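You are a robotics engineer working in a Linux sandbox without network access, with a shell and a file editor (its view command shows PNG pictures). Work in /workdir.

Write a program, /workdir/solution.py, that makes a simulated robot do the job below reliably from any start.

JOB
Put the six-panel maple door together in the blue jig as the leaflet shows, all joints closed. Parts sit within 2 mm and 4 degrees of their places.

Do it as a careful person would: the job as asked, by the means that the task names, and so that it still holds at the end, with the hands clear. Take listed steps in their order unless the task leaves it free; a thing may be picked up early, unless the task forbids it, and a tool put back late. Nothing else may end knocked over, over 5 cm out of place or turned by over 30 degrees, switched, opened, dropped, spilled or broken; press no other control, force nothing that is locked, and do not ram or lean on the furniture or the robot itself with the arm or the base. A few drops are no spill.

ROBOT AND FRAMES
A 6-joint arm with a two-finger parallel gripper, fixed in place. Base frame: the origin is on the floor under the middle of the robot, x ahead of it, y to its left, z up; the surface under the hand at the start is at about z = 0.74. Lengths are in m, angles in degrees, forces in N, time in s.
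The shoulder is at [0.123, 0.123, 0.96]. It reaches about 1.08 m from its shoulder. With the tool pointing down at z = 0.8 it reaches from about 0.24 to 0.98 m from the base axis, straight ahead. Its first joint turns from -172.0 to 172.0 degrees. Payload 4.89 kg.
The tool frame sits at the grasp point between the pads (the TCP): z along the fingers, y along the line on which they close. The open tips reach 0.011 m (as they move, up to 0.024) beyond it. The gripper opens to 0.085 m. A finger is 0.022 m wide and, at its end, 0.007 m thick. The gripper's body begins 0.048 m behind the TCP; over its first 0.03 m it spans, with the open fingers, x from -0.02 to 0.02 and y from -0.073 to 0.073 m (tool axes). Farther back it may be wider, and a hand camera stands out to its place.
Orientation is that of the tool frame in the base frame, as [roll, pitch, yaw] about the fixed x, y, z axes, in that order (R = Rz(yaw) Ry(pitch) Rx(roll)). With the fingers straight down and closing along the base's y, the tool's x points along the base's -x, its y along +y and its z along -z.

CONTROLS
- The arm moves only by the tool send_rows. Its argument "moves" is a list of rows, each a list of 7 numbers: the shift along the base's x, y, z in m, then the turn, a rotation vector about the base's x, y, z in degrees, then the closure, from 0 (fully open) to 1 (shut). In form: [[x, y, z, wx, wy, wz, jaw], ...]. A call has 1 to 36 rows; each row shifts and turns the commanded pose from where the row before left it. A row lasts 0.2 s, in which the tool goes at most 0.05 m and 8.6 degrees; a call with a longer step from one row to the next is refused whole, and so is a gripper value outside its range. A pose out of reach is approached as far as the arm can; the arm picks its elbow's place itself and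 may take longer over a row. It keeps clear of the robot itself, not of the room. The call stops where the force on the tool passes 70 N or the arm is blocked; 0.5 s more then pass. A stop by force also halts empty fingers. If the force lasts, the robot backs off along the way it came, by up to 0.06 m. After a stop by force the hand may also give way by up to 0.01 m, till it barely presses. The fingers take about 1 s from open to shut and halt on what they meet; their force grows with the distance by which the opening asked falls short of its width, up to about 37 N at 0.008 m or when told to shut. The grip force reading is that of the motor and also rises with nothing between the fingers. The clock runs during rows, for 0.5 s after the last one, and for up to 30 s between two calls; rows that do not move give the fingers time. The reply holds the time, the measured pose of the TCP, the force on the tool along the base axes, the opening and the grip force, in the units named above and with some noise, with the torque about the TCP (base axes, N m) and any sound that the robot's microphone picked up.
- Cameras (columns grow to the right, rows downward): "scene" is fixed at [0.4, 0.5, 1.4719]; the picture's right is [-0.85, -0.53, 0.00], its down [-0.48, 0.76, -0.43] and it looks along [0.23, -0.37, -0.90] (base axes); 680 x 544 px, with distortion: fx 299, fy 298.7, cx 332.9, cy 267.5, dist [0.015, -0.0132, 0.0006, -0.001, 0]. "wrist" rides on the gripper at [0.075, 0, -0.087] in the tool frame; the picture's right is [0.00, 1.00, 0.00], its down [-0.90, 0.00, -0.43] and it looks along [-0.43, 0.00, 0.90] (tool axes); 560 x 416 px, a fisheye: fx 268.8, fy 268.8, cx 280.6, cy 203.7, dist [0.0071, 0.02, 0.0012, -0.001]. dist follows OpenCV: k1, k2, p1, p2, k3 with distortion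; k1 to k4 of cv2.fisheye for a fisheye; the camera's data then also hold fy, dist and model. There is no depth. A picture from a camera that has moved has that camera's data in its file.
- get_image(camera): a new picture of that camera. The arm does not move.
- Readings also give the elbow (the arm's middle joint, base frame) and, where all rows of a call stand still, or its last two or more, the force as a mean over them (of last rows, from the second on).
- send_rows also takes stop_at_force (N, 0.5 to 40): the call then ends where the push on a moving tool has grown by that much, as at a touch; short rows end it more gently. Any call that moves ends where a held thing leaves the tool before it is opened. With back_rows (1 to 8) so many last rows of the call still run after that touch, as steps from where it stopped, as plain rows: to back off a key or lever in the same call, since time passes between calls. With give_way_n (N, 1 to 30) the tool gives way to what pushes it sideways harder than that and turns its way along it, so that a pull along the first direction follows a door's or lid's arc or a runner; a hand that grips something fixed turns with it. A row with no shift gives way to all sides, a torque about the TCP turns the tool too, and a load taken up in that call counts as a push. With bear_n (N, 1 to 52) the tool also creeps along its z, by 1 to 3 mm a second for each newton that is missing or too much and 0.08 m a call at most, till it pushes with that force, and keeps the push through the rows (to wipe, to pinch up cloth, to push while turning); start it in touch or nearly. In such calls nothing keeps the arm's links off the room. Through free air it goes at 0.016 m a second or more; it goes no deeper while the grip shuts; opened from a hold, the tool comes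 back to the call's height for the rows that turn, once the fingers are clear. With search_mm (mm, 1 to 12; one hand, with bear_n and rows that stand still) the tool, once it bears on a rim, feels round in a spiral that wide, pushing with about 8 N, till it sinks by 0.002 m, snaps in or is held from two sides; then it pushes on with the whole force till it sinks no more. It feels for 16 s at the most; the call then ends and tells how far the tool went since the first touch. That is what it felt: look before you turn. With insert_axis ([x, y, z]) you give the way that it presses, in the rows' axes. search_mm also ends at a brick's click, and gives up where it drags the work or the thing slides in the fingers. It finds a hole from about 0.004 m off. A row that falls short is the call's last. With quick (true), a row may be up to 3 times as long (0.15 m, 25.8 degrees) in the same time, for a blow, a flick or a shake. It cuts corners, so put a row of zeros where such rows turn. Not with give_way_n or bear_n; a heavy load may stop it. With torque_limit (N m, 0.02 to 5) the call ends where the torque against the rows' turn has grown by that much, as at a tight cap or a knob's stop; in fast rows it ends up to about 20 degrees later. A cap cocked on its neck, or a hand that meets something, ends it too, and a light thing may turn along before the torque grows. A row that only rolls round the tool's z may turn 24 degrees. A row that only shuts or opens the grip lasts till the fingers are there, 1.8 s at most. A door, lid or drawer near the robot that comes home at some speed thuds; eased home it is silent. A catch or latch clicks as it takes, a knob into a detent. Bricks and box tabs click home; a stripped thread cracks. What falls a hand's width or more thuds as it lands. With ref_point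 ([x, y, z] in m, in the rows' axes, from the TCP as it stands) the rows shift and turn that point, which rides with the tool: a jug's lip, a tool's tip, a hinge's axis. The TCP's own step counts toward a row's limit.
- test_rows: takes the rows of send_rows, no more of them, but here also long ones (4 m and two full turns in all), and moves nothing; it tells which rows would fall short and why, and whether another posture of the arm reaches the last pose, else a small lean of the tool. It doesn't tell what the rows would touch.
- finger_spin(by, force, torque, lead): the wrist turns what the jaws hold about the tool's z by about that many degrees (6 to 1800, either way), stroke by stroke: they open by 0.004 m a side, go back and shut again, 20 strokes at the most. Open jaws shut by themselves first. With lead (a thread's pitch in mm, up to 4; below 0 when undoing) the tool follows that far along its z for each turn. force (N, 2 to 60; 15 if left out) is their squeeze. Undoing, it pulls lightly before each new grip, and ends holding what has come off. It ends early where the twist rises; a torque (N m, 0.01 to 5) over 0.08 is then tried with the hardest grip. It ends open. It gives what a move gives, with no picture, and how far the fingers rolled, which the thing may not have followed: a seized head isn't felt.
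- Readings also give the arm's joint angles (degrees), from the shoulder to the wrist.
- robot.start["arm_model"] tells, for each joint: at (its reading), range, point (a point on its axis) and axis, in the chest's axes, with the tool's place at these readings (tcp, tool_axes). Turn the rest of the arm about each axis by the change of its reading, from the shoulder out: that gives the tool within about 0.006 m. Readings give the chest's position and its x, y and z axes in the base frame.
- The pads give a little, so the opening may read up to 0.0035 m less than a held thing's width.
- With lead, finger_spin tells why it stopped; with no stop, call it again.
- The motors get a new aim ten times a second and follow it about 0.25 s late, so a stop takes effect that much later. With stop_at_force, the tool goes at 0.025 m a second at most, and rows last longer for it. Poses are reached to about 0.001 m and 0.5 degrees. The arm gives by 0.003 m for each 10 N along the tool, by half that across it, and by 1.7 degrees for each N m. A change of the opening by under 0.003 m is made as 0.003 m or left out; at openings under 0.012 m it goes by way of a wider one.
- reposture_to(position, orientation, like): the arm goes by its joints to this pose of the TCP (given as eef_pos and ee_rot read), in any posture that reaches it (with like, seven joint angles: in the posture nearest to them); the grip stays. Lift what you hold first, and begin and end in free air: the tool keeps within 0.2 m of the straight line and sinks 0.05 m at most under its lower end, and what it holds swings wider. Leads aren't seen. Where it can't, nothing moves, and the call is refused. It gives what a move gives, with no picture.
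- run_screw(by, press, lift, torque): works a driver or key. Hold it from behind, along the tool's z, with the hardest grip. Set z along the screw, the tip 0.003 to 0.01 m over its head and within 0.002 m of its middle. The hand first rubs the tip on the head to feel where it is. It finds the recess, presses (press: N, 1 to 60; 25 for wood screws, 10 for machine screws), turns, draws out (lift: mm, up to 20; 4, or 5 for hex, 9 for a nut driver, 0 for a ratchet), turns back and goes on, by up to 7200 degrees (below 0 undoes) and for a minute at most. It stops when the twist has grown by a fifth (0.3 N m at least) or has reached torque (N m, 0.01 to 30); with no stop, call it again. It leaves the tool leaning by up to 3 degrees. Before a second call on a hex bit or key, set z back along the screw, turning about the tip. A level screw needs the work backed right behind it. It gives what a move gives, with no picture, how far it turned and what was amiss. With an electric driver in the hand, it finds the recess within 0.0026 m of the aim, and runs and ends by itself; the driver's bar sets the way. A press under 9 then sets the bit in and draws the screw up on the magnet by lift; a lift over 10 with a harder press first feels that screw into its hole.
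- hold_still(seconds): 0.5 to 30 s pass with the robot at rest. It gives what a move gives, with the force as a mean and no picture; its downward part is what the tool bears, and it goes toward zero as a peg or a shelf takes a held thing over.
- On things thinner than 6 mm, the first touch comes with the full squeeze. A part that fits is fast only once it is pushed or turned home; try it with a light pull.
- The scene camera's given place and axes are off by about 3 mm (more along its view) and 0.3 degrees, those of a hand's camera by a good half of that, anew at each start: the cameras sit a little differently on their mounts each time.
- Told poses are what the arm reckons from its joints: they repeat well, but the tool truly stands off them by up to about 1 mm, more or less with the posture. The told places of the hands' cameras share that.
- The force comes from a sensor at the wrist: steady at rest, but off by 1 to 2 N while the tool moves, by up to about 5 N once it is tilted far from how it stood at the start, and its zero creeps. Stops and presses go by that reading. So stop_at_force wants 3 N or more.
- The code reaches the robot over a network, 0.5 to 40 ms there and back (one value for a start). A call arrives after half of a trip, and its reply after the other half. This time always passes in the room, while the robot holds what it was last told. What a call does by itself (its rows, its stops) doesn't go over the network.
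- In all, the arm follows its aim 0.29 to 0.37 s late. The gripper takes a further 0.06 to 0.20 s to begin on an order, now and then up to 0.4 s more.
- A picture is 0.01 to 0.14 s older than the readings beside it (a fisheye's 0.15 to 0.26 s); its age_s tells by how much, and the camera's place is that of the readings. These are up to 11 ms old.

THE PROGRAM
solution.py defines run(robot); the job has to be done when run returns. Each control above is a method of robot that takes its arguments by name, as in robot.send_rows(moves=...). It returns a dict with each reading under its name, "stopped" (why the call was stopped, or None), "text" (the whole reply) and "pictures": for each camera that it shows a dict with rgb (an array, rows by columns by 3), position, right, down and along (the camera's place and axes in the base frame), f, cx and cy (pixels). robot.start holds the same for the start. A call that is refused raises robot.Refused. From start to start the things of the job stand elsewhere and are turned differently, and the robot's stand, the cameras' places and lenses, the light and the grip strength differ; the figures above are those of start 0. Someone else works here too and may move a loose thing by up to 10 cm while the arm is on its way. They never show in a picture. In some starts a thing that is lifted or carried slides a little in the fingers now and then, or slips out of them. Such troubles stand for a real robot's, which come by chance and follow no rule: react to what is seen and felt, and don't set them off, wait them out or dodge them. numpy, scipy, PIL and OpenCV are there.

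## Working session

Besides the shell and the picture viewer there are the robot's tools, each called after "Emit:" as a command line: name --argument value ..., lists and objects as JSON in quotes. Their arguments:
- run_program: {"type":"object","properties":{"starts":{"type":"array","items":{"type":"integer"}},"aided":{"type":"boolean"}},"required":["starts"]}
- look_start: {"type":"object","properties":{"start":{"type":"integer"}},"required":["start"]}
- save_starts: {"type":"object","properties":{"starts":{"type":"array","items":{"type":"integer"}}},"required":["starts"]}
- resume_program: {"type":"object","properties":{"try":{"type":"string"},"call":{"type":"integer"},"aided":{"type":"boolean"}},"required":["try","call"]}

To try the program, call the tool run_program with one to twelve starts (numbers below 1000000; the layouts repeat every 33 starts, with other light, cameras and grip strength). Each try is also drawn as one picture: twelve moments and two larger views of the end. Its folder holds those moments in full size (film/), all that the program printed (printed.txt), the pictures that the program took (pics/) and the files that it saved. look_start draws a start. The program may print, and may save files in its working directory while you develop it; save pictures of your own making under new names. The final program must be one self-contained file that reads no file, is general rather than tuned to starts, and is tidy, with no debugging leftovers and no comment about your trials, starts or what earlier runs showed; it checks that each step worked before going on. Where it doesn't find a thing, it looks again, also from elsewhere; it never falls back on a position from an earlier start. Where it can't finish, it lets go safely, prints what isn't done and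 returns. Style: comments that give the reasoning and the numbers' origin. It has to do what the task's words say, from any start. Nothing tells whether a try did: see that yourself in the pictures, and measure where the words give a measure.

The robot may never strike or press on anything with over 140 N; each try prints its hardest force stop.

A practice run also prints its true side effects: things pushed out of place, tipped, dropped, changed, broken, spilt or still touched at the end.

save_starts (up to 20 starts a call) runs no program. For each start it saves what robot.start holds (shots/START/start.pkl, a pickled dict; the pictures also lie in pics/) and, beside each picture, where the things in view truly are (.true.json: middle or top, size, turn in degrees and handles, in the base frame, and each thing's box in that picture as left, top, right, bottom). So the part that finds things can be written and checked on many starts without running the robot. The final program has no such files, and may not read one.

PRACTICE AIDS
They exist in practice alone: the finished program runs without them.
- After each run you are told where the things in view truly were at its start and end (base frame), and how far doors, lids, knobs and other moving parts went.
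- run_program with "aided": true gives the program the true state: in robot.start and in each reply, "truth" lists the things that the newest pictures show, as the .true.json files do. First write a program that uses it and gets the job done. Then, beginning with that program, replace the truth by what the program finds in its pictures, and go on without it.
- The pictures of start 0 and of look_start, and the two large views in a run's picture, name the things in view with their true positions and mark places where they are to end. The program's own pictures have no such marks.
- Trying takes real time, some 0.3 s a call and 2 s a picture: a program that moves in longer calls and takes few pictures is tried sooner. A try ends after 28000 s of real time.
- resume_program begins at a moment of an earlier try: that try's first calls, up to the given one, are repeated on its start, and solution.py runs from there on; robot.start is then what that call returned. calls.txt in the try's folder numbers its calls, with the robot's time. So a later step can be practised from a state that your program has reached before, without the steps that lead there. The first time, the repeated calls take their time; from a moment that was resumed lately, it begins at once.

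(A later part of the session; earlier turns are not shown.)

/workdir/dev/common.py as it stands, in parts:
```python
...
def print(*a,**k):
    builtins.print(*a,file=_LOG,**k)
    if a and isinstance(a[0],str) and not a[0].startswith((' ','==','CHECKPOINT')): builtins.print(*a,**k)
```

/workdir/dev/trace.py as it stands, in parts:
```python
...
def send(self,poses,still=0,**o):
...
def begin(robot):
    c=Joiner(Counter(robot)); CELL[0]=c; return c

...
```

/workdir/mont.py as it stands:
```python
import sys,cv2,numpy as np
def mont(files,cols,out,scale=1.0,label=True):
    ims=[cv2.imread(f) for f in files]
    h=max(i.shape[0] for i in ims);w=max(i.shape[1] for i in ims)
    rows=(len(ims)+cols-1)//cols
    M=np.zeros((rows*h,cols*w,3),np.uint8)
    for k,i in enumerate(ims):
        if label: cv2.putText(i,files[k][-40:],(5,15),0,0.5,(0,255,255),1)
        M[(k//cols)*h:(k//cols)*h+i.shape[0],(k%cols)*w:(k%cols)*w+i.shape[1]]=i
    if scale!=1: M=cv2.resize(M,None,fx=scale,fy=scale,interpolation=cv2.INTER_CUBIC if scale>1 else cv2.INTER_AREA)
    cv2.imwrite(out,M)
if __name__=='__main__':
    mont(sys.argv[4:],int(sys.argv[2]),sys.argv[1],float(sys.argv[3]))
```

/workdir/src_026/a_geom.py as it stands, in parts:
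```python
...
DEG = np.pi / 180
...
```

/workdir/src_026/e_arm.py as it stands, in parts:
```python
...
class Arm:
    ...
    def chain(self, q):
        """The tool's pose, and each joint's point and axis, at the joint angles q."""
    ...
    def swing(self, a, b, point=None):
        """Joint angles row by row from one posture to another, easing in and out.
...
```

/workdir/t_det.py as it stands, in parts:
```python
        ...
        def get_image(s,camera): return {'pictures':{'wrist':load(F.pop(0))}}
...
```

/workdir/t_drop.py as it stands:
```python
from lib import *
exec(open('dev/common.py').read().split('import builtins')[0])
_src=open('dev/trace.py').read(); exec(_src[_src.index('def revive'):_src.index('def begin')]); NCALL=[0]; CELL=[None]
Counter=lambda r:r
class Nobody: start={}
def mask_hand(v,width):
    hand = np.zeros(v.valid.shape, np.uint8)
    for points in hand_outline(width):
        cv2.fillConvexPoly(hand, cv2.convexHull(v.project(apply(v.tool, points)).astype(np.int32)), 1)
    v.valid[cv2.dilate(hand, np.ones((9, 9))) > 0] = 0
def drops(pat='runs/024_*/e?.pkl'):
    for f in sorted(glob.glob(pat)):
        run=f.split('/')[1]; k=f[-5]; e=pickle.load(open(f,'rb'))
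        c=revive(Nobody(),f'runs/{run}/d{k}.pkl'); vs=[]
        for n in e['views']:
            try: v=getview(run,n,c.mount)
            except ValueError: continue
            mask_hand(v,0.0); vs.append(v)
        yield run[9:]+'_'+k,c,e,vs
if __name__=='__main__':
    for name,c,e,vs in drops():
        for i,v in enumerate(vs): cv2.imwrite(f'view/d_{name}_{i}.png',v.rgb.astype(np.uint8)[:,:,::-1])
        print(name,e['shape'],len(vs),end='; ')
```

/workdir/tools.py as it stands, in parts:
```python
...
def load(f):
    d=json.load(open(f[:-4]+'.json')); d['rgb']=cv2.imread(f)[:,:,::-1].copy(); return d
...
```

```bash
cd /workdir && cat src/d_fit.py src/d_silhouette.py; cat dev/common.py dev/trace.py dev/e5.py dev/drop.py dev/e8.py; cat build.py res.sh
```

```text
# ---------------------------------------------------------------- fitting shapes to pictures

class Outline:
    """The edge points of a shape that a view should show, and where."""

    def __init__(self, view, shape, T, others=(), sides=False, within=9.0):
        R = T[:3, :3]
        points = apply(T, shape.points)
        to_eye = unit(view.eye - points)
        n1, n2 = shape.n1 @ R.T, shape.n2 @ R.T
        c1, c2 = (n1 * to_eye).sum(1), (n2 * to_eye).sum(1)
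        # The light comes from above: an upward face is brighter than whatever lies past its edge.
        lit1, lit2 = (n1[:, 2] > 0.75) & (c1 > 0.2), (n2[:, 2] > 0.75) & (c2 > 0.2)
        lit = lit1 | lit2
        outward = np.where((lit1 | (~lit & (c1 > c2)))[:, None], n2, n1)
        keep = lit.copy()
        if sides:       # an upright face shows its edge only against the background
            keep |= (np.maximum(c1, c2) > 0.02) & (np.minimum(c1, c2) < 0.02)
        uv = view.project(points)
        keep &= view.shows(uv) & (np.linalg.norm(view.eye - points, axis=1) < within)
        for solid, where in [(shape, T), *others]:
            if keep.any():
                keep[keep] = ~solid.hides(where, view.eye, points[keep])
        self.view, self.colour = view, shape.colour
        self.points, self.uv, self.lit = shape.points[keep], uv[keep], lit[keep] & (not sides)
        self.direction = np.abs(shape.along[keep]).argmax(1)
        self.share = np.bincount(shape.edge[keep])[shape.edge[keep]] ** -0.7      # short edges count, too
        self.tangent = unit(view.project(points[keep] + 1e-4 * shape.along[keep] @ R.T) - self.uv)
        self.normal = self.tangent[:, ::-1] * [-1, 1]
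        side = ((view.project(points[keep] + 1e-4 * outward[keep]) - self.uv) * self.normal).sum(1)
        self.normal *= np.where(side < 0, -1, 1)[:, None]

    def contrast(self, step):
        """How much like this outline's edges a colour step from inside to outside is."""
        lit = self.lit.reshape((-1,) + (1,) * (step.ndim - 2))
        # Against white paper only the hue tells.
        signed = np.maximum(step @ (self.colour + 0.12), (step[..., 0] - step[..., 2]) * self.colour[0])
        return np.where(lit, signed, 0.8 * np.linalg.norm(step, axis=-1))

    def measure(self, reach):
        """Looks for each edge up to `reach` pixels to either side. Sets `found` and `offset`."""
        s = span(reach + 1, 0.25)
        grid = (self.uv[:, None, None] + s[:, None, None] * self.normal[:, None, None]
                + np.array([-1.0, 0, 1.0])[:, None] * self.tangent[:, None, None])
        profile = sample(self.view.smooth, grid, cv2.INTER_CUBIC).mean(2)
        slope, s = self.contrast(profile[:, :-4] - profile[:, 4:]), s[2:-2]
        peak = (slope[:, 2:-2] >= slope[:, 1:-3]) & (slope[:, 2:-2] > slope[:, 3:-1])
        k = np.argmax(np.where(peak, slope[:, 2:-2], 0) * np.exp(-0.5 * (s[2:-2] / reach) ** 2), 1) + 2
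        rows = np.arange(len(k))
        a, b, c = slope[rows, k - 2], slope[rows, k], slope[rows, k + 2]
        self.found = peak[rows, k - 2] & (b > 3.0)
        self.weight = np.clip(b / 12, 0.1, 1) * self.found
        self.offset = s[k] + np.clip(0.25 * (a - c) / np.minimum(a - 2 * b + c, -1e-6), -0.5, 0.5)
        self.offset -= 0.2 * self.lit       # blur makes a bright face look that much larger

    def misfit(self, T):
        """Pixels from each measured edge to where the shape at T has it."""
        return ((self.view.project(apply(T, self.points)) - self.uv) * self.normal).sum(1) - self.offset


class Fit:
    """A shape's pose, refined on its edges in some views.

    `prior` holds the six standard deviations of the first guess, in the shape's own axes.
    `support` is the share of expected edges that were seen in place, for the worse edge direction;
    `sigma` is what is left of the prior.
    """

    def __init__(self, views, shape, T, prior, others=(), sides=False, reach=3.0, within=9.0, frame=None):
        v, frame = np.zeros(6), T if frame is None else frame
        rest = inv(frame) @ T
        for r in (reach, min(reach, 2.0), 1.25):
            lines = [Outline(view, shape, frame @ motion(v) @ rest, others, sides, within) for view in views]
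            lines = [line for line in lines if len(line.uv)]
            if not lines:
                self.T, self.support, self.count, self.score, self.evidence, self.sigma = T, 0.0, 0, 0.0, 0.0, prior
                return
            for line in lines:
                line.measure(r)
            weight = np.concatenate([line.weight for line in lines])

            def misfit(v):
                return np.concatenate([line.misfit(frame @ motion(v) @ rest) for line in lines])
            v, covariance = least_squares(misfit, weight, v, prior, r)
        self.T, self.sigma = frame @ motion(v) @ rest, np.sqrt(np.diag(covariance))
        good = (weight > 0) & (np.abs(misfit(v)) < 0.9)
        direction = np.concatenate([line.direction for line in lines])
        shares = [good[direction == a].mean() for a in range(3) if (direction == a).sum() >= 5]
        self.support, self.count = min(shares, default=0.0), int(good.sum())
        share = np.concatenate([line.share for line in lines])
        self.score = np.average(weight * np.exp(-(misfit(v) / 0.8) ** 2), weights=share)
        self.evidence = (self.score - 0.35) * share.sum()


def least_squares(misfit, weight, v, prior, reach):
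    """Gauss-Newton steps that give little weight to edges far off. Returns v and its covariance."""
    r = misfit(v)
    J = np.stack([(misfit(v + 1e-5 * e) - r) / 1e-5 for e in np.eye(len(v))], 1)
    for scale in (0.7, 0.5, 0.35, 0.3, 0.3):
        # Half a pixel for each point: neighbours' errors aren't independent.
        w = weight / (1 + (r / (scale * reach)) ** 2) ** 2 / 0.5 ** 2
        H = J.T @ (J * w[:, None]) + np.diag(prior ** -2.0)
        step = -np.linalg.solve(H, J.T @ (w * r) + v / prior ** 2)
        v, r = v + step, r + J @ step
    return v, np.linalg.inv(H)


def best_shifts(view, shape, T, ranges, count, others=(), sides=False, frame=None):
    """Tries a grid of motions of the shape ({which of the six: values}); returns the best few poses."""
    line = Outline(view, shape, T, others, sides)
    if len(line.uv) < 8:
        return [T]
    grid = np.zeros((int(np.prod([len(r) for r in ranges.values()])), 6))
    grid[:, list(ranges)] = list(itertools.product(*ranges.values()))
    frame, scores = T if frame is None else frame, []
    points = apply(inv(frame) @ T, line.points)
    for part in np.array_split(grid, len(grid) * len(line.uv) // 200000 + 1):
        moved = np.einsum("mij,nj->nmi", Rotation.from_rotvec(part[:, 3:]).as_matrix(), points) + part[:, :3]
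        uv = view.project(apply(frame, moved))
        out = 1.5 * line.normal[:, None]
        contrast = line.contrast(sample(view.smooth, uv - out) - sample(view.smooth, uv + out))
        scores.append(line.share @ (np.tanh(contrast / 30) * view.shows(uv)))
    scores = np.concatenate(scores).reshape([len(r) for r in ranges.values()])
    peaks = np.flatnonzero(scores == maximum_filter(scores, 3))
    return [frame @ motion(grid[i]) @ inv(frame) @ T for i in peaks[np.argsort(-scores.flat[peaks])[:count]]]


def best_shift(view, shape, T, ranges, others=(), sides=False, frame=None):
    return best_shifts(view, shape, T, ranges, 1, others, sides, frame)[0]


def find_rectangles(view, height, length, width, colour, near, radius, least):
    """Level rectangles of a material at a height, within `radius` of `near`: (score, pose), best first.

    The picture is laid flat onto that height. A place scores by the least of the colour steps over
    the rectangle's sides, so a piece of something longer or wider doesn't count.
    """
    cell = min(2.0 * MM, width / 4)
    axis = span(np.hypot(radius + length / 2, width / 2) + 0.01, cell)
    gx, gy = np.meshgrid(axis, axis)
    points = np.stack([gx + near[0], gy + near[1], np.full_like(gx, height)], -1)
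    uv = view.project(points)
    seen = (view.shows(uv) & (unit(view.eye - points)[..., 2] > 0.45)).astype(np.float32)
    flat = np.dstack([sample(view.smooth @ colour, uv) * seen, seen])
    # In the turned picture half the length is a whole number of cells, and so is half the width.
    a, b = 2 * int(np.clip(round(length / 0.01), 8, 32)), int(round(width / 2 / cell))
    step = np.array([length / 2 / a, width / 2 / b])
    inner = (radius / step).astype(int)
    middle = inner + [a + 2, b + 2]
    hits = []
    for angle in np.linspace(0, 180, int(length / cell * 0.6) + 1, endpoint=False):
        M = turn(Z, angle)[:2, :2] * step / cell
        level = cv2.warpAffine(flat, np.c_[M, len(axis) // 2 - M @ middle], tuple(2 * middle + 1),
                               flags=cv2.WARP_INVERSE_MAP | cv2.INTER_LINEAR)
        steps = []
        for box, sides in (((int(a * 0.8) | 1, 1), [(x * a // 2, y * b, 0, 2 * y) for x in (-1, 1) for y in (-1, 1)]),
                           ((1, int(b * 1.4) | 1), [(x * a, 0, 2 * x, 0) for x in (-1, 1)])):
            mean = cv2.blur(level, box)
            mean = np.where(mean[..., 1] > 0.5, mean[..., 0] / np.maximum(mean[..., 1], 0.5), np.float32("nan"))
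            for x, y, dx, dy in sides:
                inside, outside = (mean[b + 2 + y + k * dy:, a + 2 + x + k * dx:][:2 * inner[1] + 1, :2 * inner[0] + 1]
                                   for k in (-1, 1))
                steps.append(inside - outside)
        score = np.fmax(np.min(steps, 0) + 0.05 * sum(steps), 0)
        for j, i in zip(*np.nonzero((score > least) & (score == cv2.dilate(score, np.ones((5, 9)))))):
            at = (np.array([i, j]) - inner) * step
            hits.append((float(score[j, i]), shift(near[0], near[1], height) @ turn(Z, angle) @ shift(*at)))
    found = []
    for score, T in sorted(hits, key=lambda hit: -hit[0]):
        if all(np.linalg.norm(T[:3, 3] - other[:3, 3]) > max(width, 0.015) for _, other in found):
            found.append((score, T))
    return found


# ---------------------------------------------------------------- finding a part that may lie in any way

def cast(solids, eye, rays):
    """How far each ray goes before it meets one of some blocks."""
    nearest = np.full(rays.shape[:-1], np.inf)
    for block in itertools.chain(*solids):
        axes, way = block[6:].reshape(3, 3), block[:3] - eye
        cone = rays @ unit(way) > np.sqrt(max(1 - block[3:6] @ block[3:6] / (way @ way), 0)) - 1e-3
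        ends = (axes @ way + [[[-1]], [[1]]] * block[3:6]) / (rays[cone] @ axes.T + 1e-12)
        enter, leave = ends.min(0).max(1), ends.max(0).min(1)
        nearest[cone] = np.minimum(nearest[cone], np.where((0 < enter) & (enter < leave), enter, np.inf))
    return nearest


class Backdrop:
    """A picture, at half size, set against what a cell knows.

    `wood` is 1 where it shows wood that no known part accounts for, -1 where it shows bare bench
    or jig, and 0 where it can't tell. `depth` is the distance to the known things.
    """

    def __init__(self, view, cell):
        self.view, self.rays = view, view.rays()
        plane = (cell.bench - view.eye[2]) / np.minimum(self.rays[..., 2], -0.2)
        # The bench reaches some way past the outermost things on it.
        on_bench = (cell.outside(view.eye + self.rays * plane[..., None]) < 0.12) & (self.rays[..., 2] < -0.2)
        groups = ([cell.jig.blocks()], [p.blocks() for p in cell.parts if p.shape is not PANEL],
                  [p.blocks() for p in cell.parts if p.shape is PANEL], cell.white)
        layers = [np.where(on_bench, plane, 9.0), *(cast(group, view.eye, self.rays) for group in groups)]
        self.depth, front = np.min(layers, 0).astype(np.float32), np.argmin(layers, 0)
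        seen = (view.valid[::2, ::2] > 0) & (self.depth < 9)
        # Each less a rim, for the blur and for errors in the known poses.
        bare, frame, panel = (seen & (cv2.erode(mask.astype(np.uint8), np.ones((3, 3))) > 0)
                              for mask in (front < 2, front == 2, front == 3))
        # Colour as brightness, red over blue, and green over both, in logarithms from the bench's own.
        colour = np.log(cv2.GaussianBlur(view.rgb, (0, 0), 1.2)[::2, ::2] + 2) @ [[0, 1, -0.5], [1, 0, 1], [0, -1, -0.5]]
        colour -= np.median(colour[bare & (front == 0)], 0) if (bare & (front == 0)).any() else 0
        # Weights fitted to pictures in many lights: wood is greener than the bench, a panel redder than the frame.
        wood, red = np.tanh(colour @ [1.25, 0.75, 75] - 1.5), np.tanh(colour @ [2.4, 20, -55] + 0.3)
        self.wood = (wood * bare).astype(np.float32)
        self.over_frame = (0.4 * np.minimum(wood, red) * frame).astype(np.float32)
        self.over_panel = (0.4 * np.minimum(wood, -red) * panel).astype(np.float32)

    def blobs(self, least):
        """For each patch of stray wood over some area, the largest first: the points that it hides."""
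        mask = cv2.morphologyEx(((self.wood > 0.5) & (self.depth < 0.6)).astype(np.uint8), cv2.MORPH_OPEN, np.ones((2, 2)))
        labels = cv2.connectedComponents(mask)[1]
        areas = np.bincount(labels.ravel(), (mask * (2 * self.depth / self.view.f[0]) ** 2).ravel())
        return [self.view.eye + self.rays[labels == i] * self.depth[labels == i, None]
                for i in np.argsort(-np.bincount(labels.ravel())) if areas[i] > least]

    def evidence(self, shape, points):
        """What the picture says for or against a shape's wood at some points."""
        uv = self.view.project(points) / 2
        shown = np.linalg.norm(points - self.view.eye, axis=-1) < sample(self.depth, uv, cv2.INTER_NEAREST) + 2 * MM
        return sample(self.wood + (self.over_frame if shape is PANEL else self.over_panel), uv) * shown

    def cover(self, shape, rot, at):
        """For many poses of a shape: the stray wood that it covers, less the bare background (solid angle)."""
        points, normals = (v @ rot.transpose(0, 2, 1) for v in shape.skin)
        points = points + at[:, None]
        to_eye = self.view.eye - points
        angle = np.maximum((normals * to_eye).sum(-1), 0) / np.maximum(np.linalg.norm(to_eye, axis=-1), 0.1) ** 3
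        return (self.evidence(shape, points) * angle).sum(1)


def silhouette_poses(backdrops, shape, seeds, bench, rng):
    """Poses of a shape near some points that best cover the stray wood in some pictures.

    Many guesses each take random steps, which get shorter, and the worst drop out.
    """
    def scored(rot, at):
        at[:, 2] = np.maximum(at[:, 2], bench + (np.abs(rot[:, 2]) @ shape.hull[:, :, 1].T).max(1))
        return np.concatenate([sum(backdrop.cover(shape, rot[i:i + 600], at[i:i + 600]) for backdrop in backdrops)
                               for i in range(0, len(at), 600)])
    # Half of the guesses lie squarely on a face, as most things do.
    square = Rotation.from_euler("yxz", np.c_[np.full(3000, 90 * (shape.kind == "rail")), rng.integers(0, 2, 3000) * 90,
< truncated 6 characters >                                        rng.uniform(0, 180, 3000)], degrees=True)
    rot = Rotation.from_quat(np.vstack([square.as_quat(), rng.normal(size=(3000, 4))])).as_matrix()
    at = rng.choice(seeds, len(rot)) + np.einsum("nij,nj->ni", rot, rng.normal(size=(len(rot), 3)) * shape.half / 3)
    best = np.argsort(-scored(rot, at))[:150]
    lever = np.maximum(np.roll(shape.half, 1), np.roll(shape.half, 2))
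    for reach in np.geomspace(0.014, 0.001, 22):
        tries = 1800 // len(best)
        rot, at = rot[best.repeat(tries)], at[best.repeat(tries)]
        steps = rng.normal(size=(len(at), 6)) * reach * (rng.random((len(at), 6)) < 0.5)
        steps[::tries] = 0
        at += np.einsum("nij,nj->ni", rot, steps[:, :3])
        rot = rot @ Rotation.from_rotvec(steps[:, 3:] / lever).as_matrix()
        score = scored(rot, at).reshape(-1, tries)
        best = (score.argmax(1) + tries * np.arange(len(score)))[np.argsort(-score.max(1))[:max(10, int(len(score) * 0.85))]]
    return [pose(rot[i], at[i]) for i in best]
import pickle, json, time, os, sys
np.set_printoptions(precision=2, suppress=True, linewidth=170)
def show(T): return f"{np.round(T[:3,3]*1e3,1)}"
def diff(A,B):
    v=numbers(inv(A)@B); return f"{np.round(v[:3]*1e3,2)}{np.round(v[3:]/DEG,2)}"
def draw(view,name,items,scale=2):
    im=cv2.resize(view.rgb.astype(np.uint8)[:,:,::-1],None,fx=scale,fy=scale,interpolation=cv2.INTER_CUBIC)
    for shape,T,others,sides in items:
        o=Outline(view,shape,T,others,sides)
        for p in o.uv: cv2.circle(im,tuple(int(round(x)) for x in (p+0.5)*scale-0.5),1,(0,255,0),-1)
    cv2.imwrite(name,im)
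def save(cell,name):
    r=cell.arm.robot; cell.arm.robot=None
    d=dict(cell.__dict__); d['arm']=dict(cell.arm.__dict__); d['arm'].pop('reply')
    ps=[cell.jig]+cell.parts
    d['held']=ps.index(cell.held) if cell.held else None
    d['parts']=[{**p.__dict__,'shape':p.shape.name} for p in ps]; d.pop('jig')
    d={k:v for k,v in d.items() if k not in ('views',)}
    pickle.dump(d,open(name+'.pkl','wb')); cell.arm.robot=r
    print('SAVED',name,'clock',cell.arm.reply['clock'])
def restore(robot,path,cls=None):
    d=pickle.load(open(path,'rb')); c=object.__new__(cls or Cell); c.__dict__.update(d)
    c.arm=object.__new__(Arm); c.arm.__dict__.update(d['arm']); c.arm.robot=robot
    S={s.name:s for s in globals().values() if isinstance(s,Shape)}
    ps=[]
    for x in d['parts']:
        p=Part(S[x['shape']],x['T']); p.__dict__.update({**x,'shape':p.shape}); ps.append(p)
    c.jig,c.parts=ps[0],ps[1:]; c.held=None if d['held'] is None else ps[d['held']]
    if 'eef_pos' in robot.start: c.arm.read(robot.start)
    return c
def seed(cell,n,jig):
    S={'maple stile':STILE,'end rail':END_RAIL,'middle rail':MIDDLE_RAIL,'door panel':PANEL,'maple muntin':MUNTIN}
    for t in json.load(open(f'/workdir/shots/{n}/pics/000_scene.true.json'))['things']:
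        if t['name'] in S: cell.parts.append(Part(S[t['name']],shift(*t['centre'])@turn(Z,t['yaw'])@turn(X,t['tilt'])))
    cell.jig=Part(JIG,shift(*jig,0.74)@turn(Z,90))
def state(a,tag,ref=None):
    print(tag,diff(ref,a.T) if ref is not None else show(a.T),'F',a.force,'Tq',a.torque,'w',round(a.width*1e3,1),a.stopped or '', 't',a.reply['clock'])
import builtins
_LOG=open('trace.txt','w',buffering=1)
def print(*a,**k):
    builtins.print(*a,file=_LOG,**k)
    if a and isinstance(a[0],str) and not a[0].startswith((' ','==','CHECKPOINT')): builtins.print(*a,**k)
_send=Arm.send; _look=Cell.look; _fit=Fit.__init__; _conf=Bench.confirm
CELL=[None]; LAST=[None]; NCALL=[0]; VERB=[1]
def who(k=2):
    import inspect as I
    names=[f.function for f in I.stack()[k:k+5]]
    return '<'.join(n for n in names if n not in ('line','send','run','<module>','grip','wrap','look_at','<genexpr>'))[:30]
class Counter:
    def __init__(s,r): s.r=r; s.start=r.start; s.Refused=r.Refused
    def __getattr__(s,k):
        f=getattr(s.r,k)
        def g(**kw):
            NCALL[0]+=1; r=f(**kw); LAST[0]=r
            if k=='get_image' and 'truth' in r: print(f'   [{NCALL[0]}] TRUTH',json.dumps([[t['name'],t['centre'],t['yaw'],t['tilt']] for t in r['truth']]))
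            if k!='get_image' and r.get('stopped') and 'as was asked' not in r['stopped']: print(f'   [{NCALL[0]}] TEXT',r['text'][:700].replace('\n',' | '))
            return r
        return g
def send(self,poses,still=0,**o):
    goal=poses[-1] if poses else self.aim
    ok=_send(self,poses,still,**o); c=CELL[0]; w=who()
    if VERB[0] and (not w.startswith(('travel','settle')) or not ok or VERB[0]>1):
        D=c.jig.T if c and c.jig else np.eye(4); s=''
        R=D[:3,:3].T
        if c and c.held is not None and c.jig: s=f' part {diff(D,self.T@c.hold)}' if abs((self.T@c.hold)[2,2])>2 else f' part {np.round(apply(inv(D),(self.T@c.hold)[:3,3])*1e3,1)}'
        print(f'   [{NCALL[0]}] {w} err {np.round(R@(self.T[:3,3]-goal[:3,3])*1e3,1)}{s} F {np.round(R@self.force,1)} Tq {np.round(R@self.torque,2)} w {self.width*1e3:.1f} {self.stopped or ""}',self.reply.get('sound') or '')
    return ok
Arm.send=send
def fit(self,views,shape,T,prior,others=(),sides=False,reach=3.0,within=9.0,frame=None):
    _fit(self,views,shape,T,prior,others,sides,reach,within,frame); w=who()
    if VERB[0] and not any(k in w for k in ('detect','review','judged')):
        print(f'   [{NCALL[0]}] fit {w} {shape.name} {diff(T,self.T)} sup {self.support:.2f} n {self.count} sc {self.score:.2f} sig {np.round(self.sigma[:3]*1e3,1)}{np.round(self.sigma[3:]/DEG,1)}')
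        if w.startswith('proud'): draw(views[0],f'z{NCALL[0]:03d}_{w.split("<")[0]}.png',[(shape,self.T,others,sides)])
Fit.__init__=fit
def checkpoint(c,name):
    r=c.arm.robot; c.arm.robot=None; rep=c.arm.reply; c.arm.reply=None
    class P(pickle.Pickler):
        def persistent_id(s,o):
            if isinstance(o,Shape): return ('shape',o.name)
            if isinstance(o,type) and o.__name__ in ('Part','Slot','Arm','Plan','Joiner'): return ('class',o.__name__)
    def enc(o,memo):
        if isinstance(o,Shape): return ('@shape',o.name)
        if isinstance(o,(Part,Slot,Arm,Plan,Cell)):
            if id(o) in memo: return ('@ref',id(o))
            memo.add(id(o)); return ('@obj',id(o),type(o).__name__,{k:enc(v,memo) for k,v in o.__dict__.items()})
        if isinstance(o,list): return [enc(v,memo) for v in o]
        return o
    pickle.dump((NCALL[0],enc(c,set())),open(name+'.pkl','wb')); c.arm.robot=r; c.arm.reply=rep
    print('CHECKPOINT',name,'call',NCALL[0],'clock',rep['clock'])
def revive(robot,path):
    n,d=pickle.load(open(path,'rb')); NCALL[0]=n; memo={}
    S={s.name:s for s in globals().values() if isinstance(s,Shape)}
    def dec(o):
        if isinstance(o,tuple) and o and isinstance(o[0],str):
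            if o[0]=='@shape': return S[o[1]]
            if o[0]=='@ref': return memo[o[1]]
            if o[0]=='@obj':
                x=memo[o[1]]=object.__new__(globals()[o[2]]); x.__dict__.update({k:dec(v) for k,v in o[3].items()}); return x
        if isinstance(o,list): return [dec(v) for v in o]
        return o
    c=dec(d)
    for a,b in zip(sum(c.steps,[]),sum(leaflet(),[])): a.__dict__.update({k:v for k,v in b.__dict__.items() if k not in ('part','attitude')})
    c.arm.robot=Counter(robot); CELL[0]=c
    if 'eef_pos' in robot.start: c.arm.read(robot.start)
    return c
def begin(robot):
    c=Joiner(Counter(robot)); CELL[0]=c; return c

def look(self):
    v=_look(self); r=LAST[0]
    if 'truth' in r:
        for p in self.parts:
            ts=[t for t in r['truth'] if t['name'].split()[-1]==p.shape.kind]
            if p is self.held and ts:
                t=min(ts,key=lambda t:np.linalg.norm(np.array(t['centre'])-p.T[:3,3]))
                print(f'   [{NCALL[0]}] held truth-mine (door)',np.round(self.jig.T[:3,:3].T@(np.array(t['centre'])-p.T[:3,3])*1e3,1),t['yaw'],t['tilt'])
        for t in r['truth']:
            ps=[p for p in self.parts if p.shape.kind==t['name'].split()[-1]]
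            if ps and not self.missing():
                d=min((np.array(t['centre'])-p.T[:3,3] for p in ps),key=np.linalg.norm)
                if np.linalg.norm(d)>0.004: print(f'   [{NCALL[0]}] OFF',t['name'],t['centre'],t['yaw'],t['tilt'],np.round(d*1e3))
    return v
Cell.look=look

_ch=Handler.check_hold
def check_hold(self):
    old=self.hold; v=_ch(self); p=self.held; r=LAST[0]
    ts=[t for t in r.get('truth',[]) if t['name'].split()[-1]==p.shape.kind]
    t=min(ts,key=lambda t:np.linalg.norm(np.array(t['centre'])-p.T[:3,3])) if ts else None
    pickle.dump(dict(rgb=v.rgb.astype(np.uint8),view={k:x for k,x in v.__dict__.items() if k not in ('rgb','smooth')},hold=old,shape=p.shape.name,others=[(s.name,T) for s,T in self.others(p)],truth=t,jig=self.jig.T),open(f'h{NCALL[0]:03d}.pkl','wb'))
    print(f'   [{NCALL[0]}] HOLD {p.shape.name} change',diff(old,self.hold),'after',np.round(self.jig.T[:3,:3].T@(np.array(t['centre'])-p.T[:3,3])*1e3,1) if t else '')
    draw(v,f'z{NCALL[0]:03d}_hold.png',[(p.shape,p.T,self.others(p),True)])
    return v
Handler.check_hold=check_hold

_loc=Scout.locate
def wire(im,v,shape,T,col):
    for box in shape.hull:
        cs=np.array(list(itertools.product(*box)))
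        for i,j in itertools.combinations(range(8),2):
            if (cs[i]!=cs[j]).sum()==1:
                uv=v.project(apply(T,np.linspace(cs[i],cs[j],8))); cv2.polylines(im,[np.round(uv*16).astype(np.int32)],False,col,1,cv2.LINE_AA,4)
def door(c,T): return f"{np.round(apply(inv(c.jig.T),T[:3,3])*1e3)} up {np.round(T[2,:3],2)}"
def locate(self,views,spots):
    checkpoint(self,f'l{NCALL[0]:03d}')
    pickle.dump(([({k:x for k,x in v.__dict__.items() if k not in ('rgb','smooth')},v.rgb.astype(np.uint8)) for v in views],spots,LAST[0].get('truth')),open(f'v{NCALL[0]:03d}.pkl','wb'))
    t0=time.process_time(); p=_loc(self,views,spots); s=''
    ims=[np.clip(v.rgb[:,:,::-1]*1.15,0,255).astype(np.uint8).copy() for v in views]
    if p:
        ts=[t for t in LAST[0].get('truth',[]) if t['name'].split()[-1]==p.shape.kind]
        if ts: t=min(ts,key=lambda t:np.linalg.norm(np.array(t['centre'])-p.T[:3,3])); s=f"err {np.round((p.T[:3,3]-t['centre'])*1e3,1)} tilt {t['tilt']}"
        for im,v in zip(ims,views): wire(im,v,p.shape,p.T,(0,255,0))
    while len(ims)<6: ims.append(0*ims[0])
    cv2.imwrite(f'z{NCALL[0]:03d}_locate.png',np.vstack([np.hstack(ims[:3]),np.hstack(ims[3:6])]))
    print(f'  [{NCALL[0]}] LOCATE',self.missing(),len(views),'views at',np.round(apply(inv(self.jig.T),spots.mean(0))*1e3),'->',p and f"{p.shape.kind} {door(self,p.T)} {'level' if p.level else ''} {s}",f'{time.process_time()-t0:.0f}s')
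    return p
Scout.locate=locate
def logged(cls,name,text,after=None):
    f=getattr(cls,name)
    def wrap(self,*a,**k):
        t0=time.process_time(); print(f'  [{NCALL[0]}] >{name}',text(self,*a,**k)); r=f(self,*a,**k)
        if after: print(f'  [{NCALL[0]}] <{name}',after(self,r),f'{time.process_time()-t0:.0f}s')
        return r
    setattr(cls,name,wrap)
logged(Handler,'pick',lambda c,p:f"{p.part.shape.name} {door(c,p.part.T)} cost {p.cost:.1f} open {p.opening*1e3:.0f} tool z {np.round((inv(c.jig.T)@p.part.T@p.grip)[:3,2],2)} y {np.round((inv(c.jig.T)@p.part.T@p.grip)[:3,1],2)}")
logged(Handler,'set_down',lambda c,T:door(c,T))
logged(Handler,'move_over',lambda c,p,*a:f"{p.shape.name} {door(c,p.T)}",lambda c,r:r)
logged(Handler,'shove',lambda c,p:f"{p.shape.name} {door(c,p.T)}")
logged(Planner,'plan_shove',lambda c,p,s:s,lambda c,r:r and (door(c,r[0]),np.round(c.jig.T[:3,:3].T@r[1]*1e3),r[2]))
logged(Cell,'forget',lambda c,p:p.shape.name) if hasattr(Cell,'forget') else logged(Bench,'forget',lambda c,p:f'{p.shape.name} {door(c,p.T)}')
logged(Joiner,'proud',lambda c,s:s.name,lambda c,r:r if r is None else np.round(r*1e3,1))
logged(Joiner,'press',lambda c,s,e:s.name,lambda c,r:round(r*1e3,1))
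logged(Joiner,'deepest',lambda c,s,g:'',lambda c,r:round(r*1e3,1))
def go_on(c):
    for i,slot in enumerate(s for step in c.steps for s in step):
        if slot.part: continue
        checkpoint(c,f'c{i}'); print('==',i,slot.name); STEP[0]=i
        if i==1: c.keep_at(c.fetch_muntins)
        c.keep_at(c.put_in,slot)
    c.stand_down()
    print('DONE')
STEP=[0]
def guarded(f):
    try: f()
    except Exception as e:
        import traceback; traceback.print_exc(file=_LOG); print('FAILED',repr(e),'at call',NCALL[0])
        if isinstance(e,Trouble): CELL[0].stand_down()
def run(robot):
    def f():
        c=begin(robot); c.survey(); print('   missing',c.missing(),'mount',diff(np.eye(4),c.mount),show(c.jig.T))
        go_on(c)
    guarded(f)
class Dropped(Exception): pass
FUSE=[None]; RNG=[None]; RAISE=[False]
_cget=Counter.__getattr__
def cget(s,k):
    g=_cget(s,k)
    if k!='send_rows': return g
    def h(moves,**o):
        if CELL[0].held is None: FUSE[0]=None
        if FUSE[0] is None or moves[0][6]<1:
            return g(moves=moves,**o)
        n=int(FUSE[0]/0.2)
        if n>=len(moves):
            FUSE[0]=max(0,FUSE[0]-0.2*len(moves)-0.6); return g(moves=moves,**o)
        FUSE[0]=None; jaw=max(0,1-(CELL[0].arm.width+0.006)/OPEN)
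        rows=[list(m) for m in moves[:n+2]]
        for m in rows[n:]: m[6]=jaw
        g(moves=rows)
        r=dict(g(moves=[[0,0,0,0,0,0,1]])); r['stopped']='the held thing left the tool'
        print(f'   [{NCALL[0]}] DROP',CELL[0].held.shape.name,'at',r['eef_pos'])
        if RAISE[0]: CELL[0].arm.read(r); CELL[0].arm.aim=CELL[0].arm.T; raise Dropped()
        return r
    return h
Counter.__getattr__=cget
_carry=Handler.carry; ARM=[None]
def carry(self,poses,**o):
    if ARM[0] is not None and 'pick' in who(2): FUSE[0],ARM[0]=ARM[0],None
    _carry(self,poses,**o)
Handler.carry=carry
# emulated slips at chosen steps
_pick8=Handler.pick; PLAN=[None]
def pick8(self,plan):
    if PLAN[0] is None:
        rng=np.random.default_rng(int(abs(self.jig.T[:2,3].sum())*1e6))
        PLAN[0]={int(i):rng.uniform(0.6,8.0) for i in CHOOSE(rng)}; print('  SLIPS',PLAN[0])
    ARM[0]=PLAN[0].pop(STEP[0],None)
    _pick8(self,plan)
Handler.pick=pick8
CHOOSE=lambda rng:[rng.integers(1,5),rng.choice([5,6,7,11,12,13]),rng.choice([8,9,10,14,14])]
_lower8=Joiner.lower
def lower8(self,*a):
    FUSE[0]=None; return _lower8(self,*a)
Joiner.lower=lower8
_lg8=Handler.let_go
def lg8(self):
    FUSE[0]=None; _lg8(self)
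Handler.let_go=lg8
import sys,glob
parts=sorted(glob.glob('/workdir/src/[a-y]_*.py'))
src=''.join(open(p).read() for p in parts)
if len(sys.argv)>1:
    for n in ['common','trace']+sys.argv[1:]: src+='\n\n'+open(f'/workdir/dev/{n}.py').read()
compile(src,'solution','exec')
open('/workdir/solution.py','w').write(src); print(len(src.splitlines()),'lines')
#!/bin/bash
# usage: res.sh RUN CHECKPOINT : builds a solution that goes on from that checkpoint, prints the call number
cat > /workdir/dev/r.py <<EOT
def run(robot):
    c=revive(robot,'/workdir/runs/$1/$2.pkl'); guarded(lambda: go_on(c))
EOT
cd /workdir; python3 build.py e5 r; grep "CHECKPOINT $2 " runs/$1/trace.txt
```

```bash
cd /workdir && python3 -c "
import pickle,numpy as np
np.set_printoptions(precision=4,suppress=True)
s=pickle.load(open('shots/0/start.pkl','rb'))
for k,v in s['arm_model'].items(): print(k,v)
"; ls runs/025_start77 | head -50; ls runs/025_start77/film; cat t_ck.py; cat sub.py; cat lib.py | head -40
```

```text
at [-27.34, -1.44, 0.0, 108.48, 107.06, 90.0, -27.33]
range [[-170.0, 170.0], [-95.0, 112.0], [0.0, 0.0], [2.0, 164.0], [-66.0, 273.0], [-170.0, 170.0], [-175.0, 175.0]]
point [[0.06, 0.0, 0.0], [0.1234, 0.1226, 0.0], [0.1234, 0.1226, 0.0], [0.0537, 0.0111, 0.4249], [0.3866, -0.161, 0.31], [0.445, -0.0482, 0.31], [0.5338, -0.0941, 0.21]]
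axis [[0.0, 0.0, 1.0], [0.4592, 0.8883, 0.0], [0.0, 0.0, 0.0], [0.4592, 0.8883, 0.0], [-0.4592, -0.8883, 0.0], [-0.8883, 0.4592, -0.0004], [0.0004, -0.0002, -1.0]]
slides [False, False, False, False, False, False, False]
tcp [0.5339, -0.0941, 0.068]
tool_axes [[-1.0, 0.0001, -0.0004], [0.0001, 1.0, -0.0002], [0.0004, -0.0002, -1.0]]
c0.pkl
c1.pkl
c2.pkl
c3.pkl
c4.pkl
c5.pkl
c6.pkl
c7.pkl
c8.pkl
c9.pkl
calls.txt
film
film.png
h040.pkl
h071.pkl
h1025.pkl
h1055.pkl
h1085.pkl
h1116.pkl
h1129.pkl
h1160.pkl
h1175.pkl
h1204.pkl
h1234.pkl
h1264.pkl
h1294.pkl
h1307.pkl
h1345.pkl
h1360.pkl
h1390.pkl
h1420.pkl
h1463.pkl
h1493.pkl
h1506.pkl
h157.pkl
h188.pkl
h218.pkl
h249.pkl
h282.pkl
h314.pkl
h349.pkl
h419.pkl
h451.pkl
h483.pkl
h514.pkl
h545.pkl
h558.pkl
h592.pkl
h608.pkl
h640.pkl
00_0s.png
01_68s.png
02_136s.png
03_191s.png
04_400s.png
05_622s.png
06_966s.png
07_1255s.png
08_1542s.png
09_1801s.png
10_2216s.png
11_2603s.png
from t_drop import *
from t_stray import wire,S
def ck(run,name): return revive(Nobody(),f'runs/{run}/{name}.pkl')
def door(c,T): return f"{np.round(apply(inv(c.jig.T),T[:3,3])*1e3)} up {np.round(T[2,:3],2)}"
def corners(b): return b[:3]+np.array(list(itertools.product((-1,1),repeat=3)))*b[3:6]@b[6:].reshape(3,3)
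def wblocks(im,v,bs,col):
    for b in bs:
        cs=corners(b); sg=np.array(list(itertools.product((-1,1),repeat=3)))
        for i,j in itertools.combinations(range(8),2):
            if (sg[i]!=sg[j]).sum()==1:
                uv=v.project(np.linspace(cs[i],cs[j],12)); cv2.polylines(im,[np.round(uv*16).astype(np.int32)],False,col,1,cv2.LINE_AA,4)
def lviews(run,n):
    vs,spots,tr=pickle.load(open(f'runs/{run}/v{n:03d}.pkl','rb')); out=[]
    for d,rgb in vs:
        v=object.__new__(View); v.__dict__.update(d); v.rgb=rgb.astype(np.float32); v.smooth=cv2.GaussianBlur(v.rgb,(0,0),0.6); out.append(v)
    return out,spots,tr
def bgr(v): return np.clip(v.rgb[:,:,::-1]*1.15,0,255).astype(np.uint8).copy()
def sub(p,a,b):
    s=open(p).read(); assert s.count(a)==1,(p,s.count(a),a); open(p,'w').write(s.replace(a,b))
def cut(p,a,b,new):
    s=open(p).read(); i=s.index(a); j=s.index(b,i) if b else len(s); open(p,'w').write(s[:i]+new+s[j:])
import glob,sys,json,os,time,pickle
exec(''.join(open(p).read() for p in sorted(glob.glob('/workdir/src/[a-y]_*.py'))))
from tools import load
np.set_printoptions(precision=3,suppress=True,linewidth=160)
class Fake:
    def __init__(s,n=0): s.start=pickle.load(open(f'/workdir/shots/{n}/start.pkl','rb'))
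import re
def picfile(run,n):
    calls=[int(l.split()[0]) for l in open(f'runs/{run}/calls.txt') if 'get_image' in l and l[0].isdigit()]
    files=sorted(glob.glob(f'runs/{run}/pics/*.png'),key=lambda f:int(os.path.basename(f).split('_')[0]))
    return files[calls.index(n)-len(calls)]
def getview(run,n,mount=None):
    v=View(load(picfile(run,n)))
    if mount is not None: v.T=v.told@mount
    v.tool=v.told@inv(CAMERA); return v
def truth(run,n):
    for l in open(f'runs/{run}/trace.txt'):
        if f'[{n}] TRUTH' in l: return json.loads(l.split('TRUTH')[1])
def mount(run):
    l=[l for l in open(f'runs/{run}/trace.txt') if 'mount' in l][0]
    v=[float(x) for x in re.findall(r'-?\d+\.\d*',l.split('mount')[1])][:6]
    return motion(np.r_[np.array(v[:3])*MM,np.array(v[3:])*DEG])
```

```bash
cd /workdir && grep -n "blocked" runs/025_start77/trace.txt | head -8 | cut -c1-420; python3 -c "
from PIL import Image
im=Image.open('runs/025_start77/film/07_1255s.png'); print(im.size)"; python3 mont.py /tmp/m.png 2 1 runs/025_start77/film/0[5678]*.png
```

```text
737:   [448] TEXT clock: 975.4 | eef_pos: [0.7699, 0.2162, 0.9657] | ee_rot: [89.1, -0.4, 90.4] | ft_force: [2.8, 3.5, -2.7] | torque: [0.06, -0.45, -0.67] | gripper_width: 0.0295 | finger_force: 29.7 | joint angles: [9.5, 52.4, 0.0, 103.2, 246.6, 99.1, 90.3] | elbow: [0.391, 0.0632, 1.219] | joints allow a turn about the tool's z of: [80.0, -260.0] | the forearm leant on something, up to 78 N | chest position: [-0.0
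738:   [448] go<lower<lower8<insert err [ 0.6  2.  23.8] part [ -0.4   1.5 226.3] F [ 3.5 -2.8 -2.7] Tq [-0.45 -0.06 -0.67] w 29.5 stopped in row 4: the arm was blocked (forearm on something outside); the commanded pose is now the measured one 
798:   [480] TEXT clock: 1019.9 | eef_pos: [0.7689, 0.2169, 0.9644] | ee_rot: [89.5, -0.3, 90.4] | ft_force: [2.9, 2.5, -2.4] | mean force: [2.98, 2.99, -2.5] | torque: [0.04, -0.42, -0.53] | gripper_width: 0.0295 | finger_force: 29.8 | joint angles: [9.6, 52.3, 0.0, 103.5, 246.3, 99.2, 90.2] | elbow: [0.3901, 0.0628, 1.22] | joints allow a turn about the tool's z of: [80.0, -260.0] | the forearm leant on something, 
799:   [480] go<lower<lower8<insert err [ 1.1  2.1 22.5] part [  0.4   2.5 224.9] F [ 3.  -3.  -2.5] Tq [-0.42 -0.04 -0.53] w 29.5 stopped in row 5: the arm was blocked (forearm on something outside); the commanded pose is now the measured one 
858:   [511] TEXT clock: 1063.1 | eef_pos: [0.7669, 0.2162, 0.9638] | ee_rot: [89.3, 0.0, 90.4] | ft_force: [3.1, 2.4, -3.0] | mean force: [3.05, 2.83, -2.51] | torque: [0.04, -0.51, -0.51] | gripper_width: 0.0295 | finger_force: 30.8 | joint angles: [9.6, 52.4, 0.0, 103.7, 246.8, 99.1, 89.9] | elbow: [0.391, 0.0631, 1.2191] | joints allow a turn about the tool's z of: [80.0, -260.0] | the forearm leant on something,
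859:   [511] go<lower<lower8<insert err [ 0.4  2.5 21.9] part [ -0.3   4.5 224.5] F [ 2.8 -3.1 -2.5] Tq [-0.51 -0.04 -0.51] w 29.5 stopped in row 5: the arm was blocked (forearm on something outside); the commanded pose is now the measured one 
917:   [542] TEXT clock: 1106.3 | eef_pos: [0.7696, 0.2167, 0.9655] | ee_rot: [89.2, -0.3, 90.4] | ft_force: [2.8, 2.8, -2.6] | mean force: [2.95, 2.77, -2.1] | torque: [0.04, -0.45, -0.56] | gripper_width: 0.0295 | finger_force: 29.9 | joint angles: [9.6, 52.4, 0.0, 103.3, 246.5, 99.1, 90.1] | elbow: [0.3911, 0.0629, 1.2201] | joints allow a turn about the tool's z of: [80.0, -260.0] | the forearm leant on something
918:   [542] go<lower<lower8<insert err [ 0.9  2.8 23.6] part [  0.2   1.7 226.1] F [ 2.8 -3.  -2.1] Tq [-0.45 -0.04 -0.56] w 29.5 stopped in row 5: the arm was blocked (forearm on something outside); the commanded pose is now the measured one 
(640, 400)
```

View /tmp/m.png

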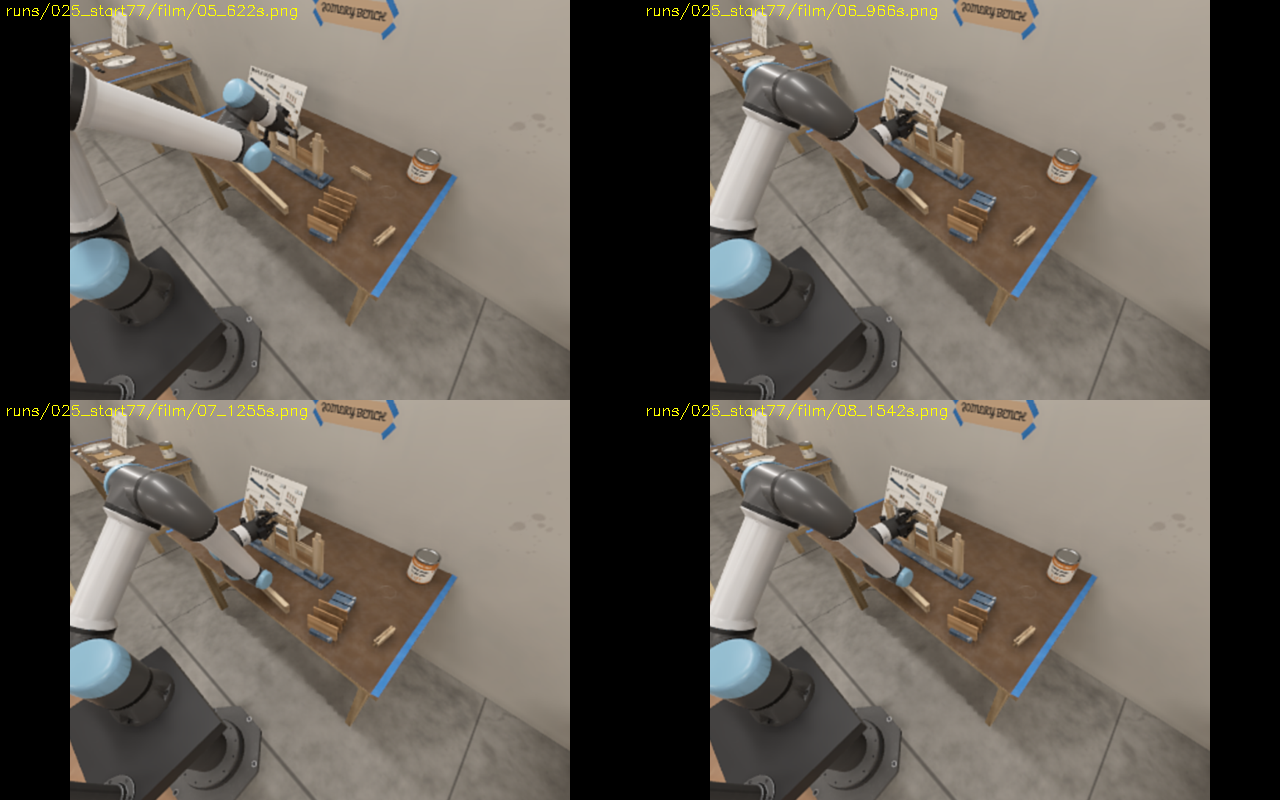

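```bash
cd /workdir && python3 - <<'E'
import json
for n in (0,1,2,3):
    for t in json.load(open(f'shots/{n}/pics/000_scene.true.json'))['things']:
        if 'panel' not in t['name']: print(n,t['name'],t.get('centre'),t.get('yaw'),t.get('tilt'),t.get('size'))
E
grep -h "leant\|blocked" runs/02[0-5]*/trace.txt | grep -o "the [a-z ']* leant on [a-z]*\|blocked ([a-z ]*)" | sort | uniq -c; grep -l "leant" runs/*/trace.txt
```

```text
0 maple stile [0.65, 0.19, 0.762] -87.0 0 [0.48, 0.019, 0.045]
0 maple stile [0.52, 0.194, 0.762] -92.0 180 [0.48, 0.019, 0.045]
0 end rail [0.508, 0.56, 0.749] 3.0 90 [0.045, 0.019, 0.208]
0 middle rail [0.626, 0.596, 0.749] 2.0 90 [0.045, 0.019, 0.208]
0 middle rail [0.702, 0.578, 0.749] 0.0 90 [0.045, 0.019, 0.208]
0 end rail [0.774, 0.563, 0.749] -2.0 90 [0.045, 0.019, 0.208]
0 maple muntin [0.937, -0.146, 0.755] -32.0 0 [0.119, 0.019, 0.03]
0 maple muntin [0.589, -0.344, 0.755] 2.0 0 [0.119, 0.019, 0.03]
0 maple muntin [0.761, -0.356, 0.755] 37.0 0 [0.119, 0.019, 0.03]
1 maple stile [0.656, 0.145, 0.762] 95.0 0 [0.48, 0.019, 0.045]
1 maple stile [0.556, 0.14, 0.762] -88.0 180 [0.48, 0.019, 0.045]
1 end rail [0.585, 0.594, 0.749] -8.0 90 [0.045, 0.019, 0.208]
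1 middle rail [0.676, 0.593, 0.749] -2.0 90 [0.045, 0.019, 0.208]
1 middle rail [0.745, 0.565, 0.749] 0.0 90 [0.045, 0.019, 0.208]
1 end rail [0.826, 0.596, 0.749] -12.0 90 [0.045, 0.019, 0.208]
1 maple muntin [0.976, 0.016, 0.755] 66.0 0 [0.119, 0.019, 0.03]
1 maple muntin [0.65, -0.379, 0.755] -124.0 0 [0.119, 0.019, 0.03]
1 maple muntin [0.939, -0.284, 0.755] 130.0 0 [0.119, 0.019, 0.03]
2 maple stile [0.653, 0.191, 0.762] -91.0 0 [0.48, 0.019, 0.045]
2 maple stile [0.559, 0.229, 0.762] -86.0 180 [0.48, 0.019, 0.045]
2 end rail [0.556, 0.701, 0.749] 4.0 90 [0.045, 0.019, 0.208]
2 middle rail [0.646, 0.65, 0.749] 10.0 90 [0.045, 0.019, 0.208]
2 middle rail [0.75, 0.648, 0.749] 5.0 90 [0.045, 0.019, 0.208]
2 end rail [0.847, 0.685, 0.749] -9.0 90 [0.045, 0.019, 0.208]
2 maple muntin [0.625, -0.294, 0.755] 59.0 0 [0.119, 0.019, 0.03]
2 maple muntin [0.846, -0.251, 0.755] 171.0 0 [0.119, 0.019, 0.03]
2 maple muntin [1.074, 0.141, 0.755] 150.0 0 [0.119, 0.019, 0.03]
3 maple stile [0.671, 0.239, 0.762] -90.0 0 [0.48, 0.019, 0.045]
3 maple stile [0.605, 0.302, 0.762] -83.0 180 [0.48, 0.019, 0.045]
3 end rail [0.585, 0.704, 0.749] -11.0 90 [0.045, 0.019, 0.208]
3 middle rail [0.672, 0.665, 0.749] 2.0 90 [0.045, 0.019, 0.208]
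3 middle rail [0.742, 0.687, 0.749] -4.0 90 [0.045, 0.019, 0.208]
3 end rail [0.838, 0.656, 0.749] 14.0 90 [0.045, 0.019, 0.208]
3 maple muntin [0.997, 0.129, 0.755] -14.0 0 [0.119, 0.019, 0.03]
3 maple muntin [0.583, -0.286, 0.755] 136.0 0 [0.119, 0.019, 0.03]
3 maple muntin [0.819, -0.298, 0.755] 49.0 0 [0.119, 0.019, 0.03]
     30 blocked (forearm on something outside)
     15 the forearm leant on something
runs/025_start73/trace.txt
runs/025_start77/trace.txt
```

```bash
cd /workdir && cat > dev/e9.py <<'E'
def run(robot):
    from scipy.optimize import fsolve
    VERB[0]=0
    c=begin(robot); a=c.arm
    def posture(k,xy,z,lean=0,q5=90):
        def full(v): return np.r_[v,v[1]+v[2]+(90+lean)*DEG,q5*DEG,90*DEG]
        v=fsolve(lambda v:a.chain(full(v))[1][k]-np.r_[xy,z],np.array([10,50,100])*DEG)
        return full(v)
    def go(q):
        rows=[a.chain(x)[0] for x in a.swing(a.q,q)]
        a.send(rows,still=2)
    for k,xy,lean in ((4,(0.5125,-0.02),0),(3,(0.527,0.40),0),(3,(0.639,0.40),0),(4,(0.5125,-0.02),-35),(3,(0.527,0.40),-35)):
        go(posture(k,xy,1.0,lean)); go(posture(k,xy,0.90,lean))
        for z in np.arange(0.898,0.80,-0.002):
            a.send([a.chain(posture(k,xy,z,lean))[0]],still=1)
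            if 'leant' in a.reply['text'] or a.stopped: break
        T,P,A=a.chain(a.q)
        print('probe',k,xy,lean,'aim z',round(z,3),'q',a.q/DEG,'j4',P[3]*1e3,'j5',P[4]*1e3,[s for s in a.reply['text'].split('\n') if 'leant' in s],a.stopped)
        robot.get_image(camera='scene')
        go(posture(k,xy,1.0,lean))
E
python3 build.py e9
```

```text
2159 lines
```

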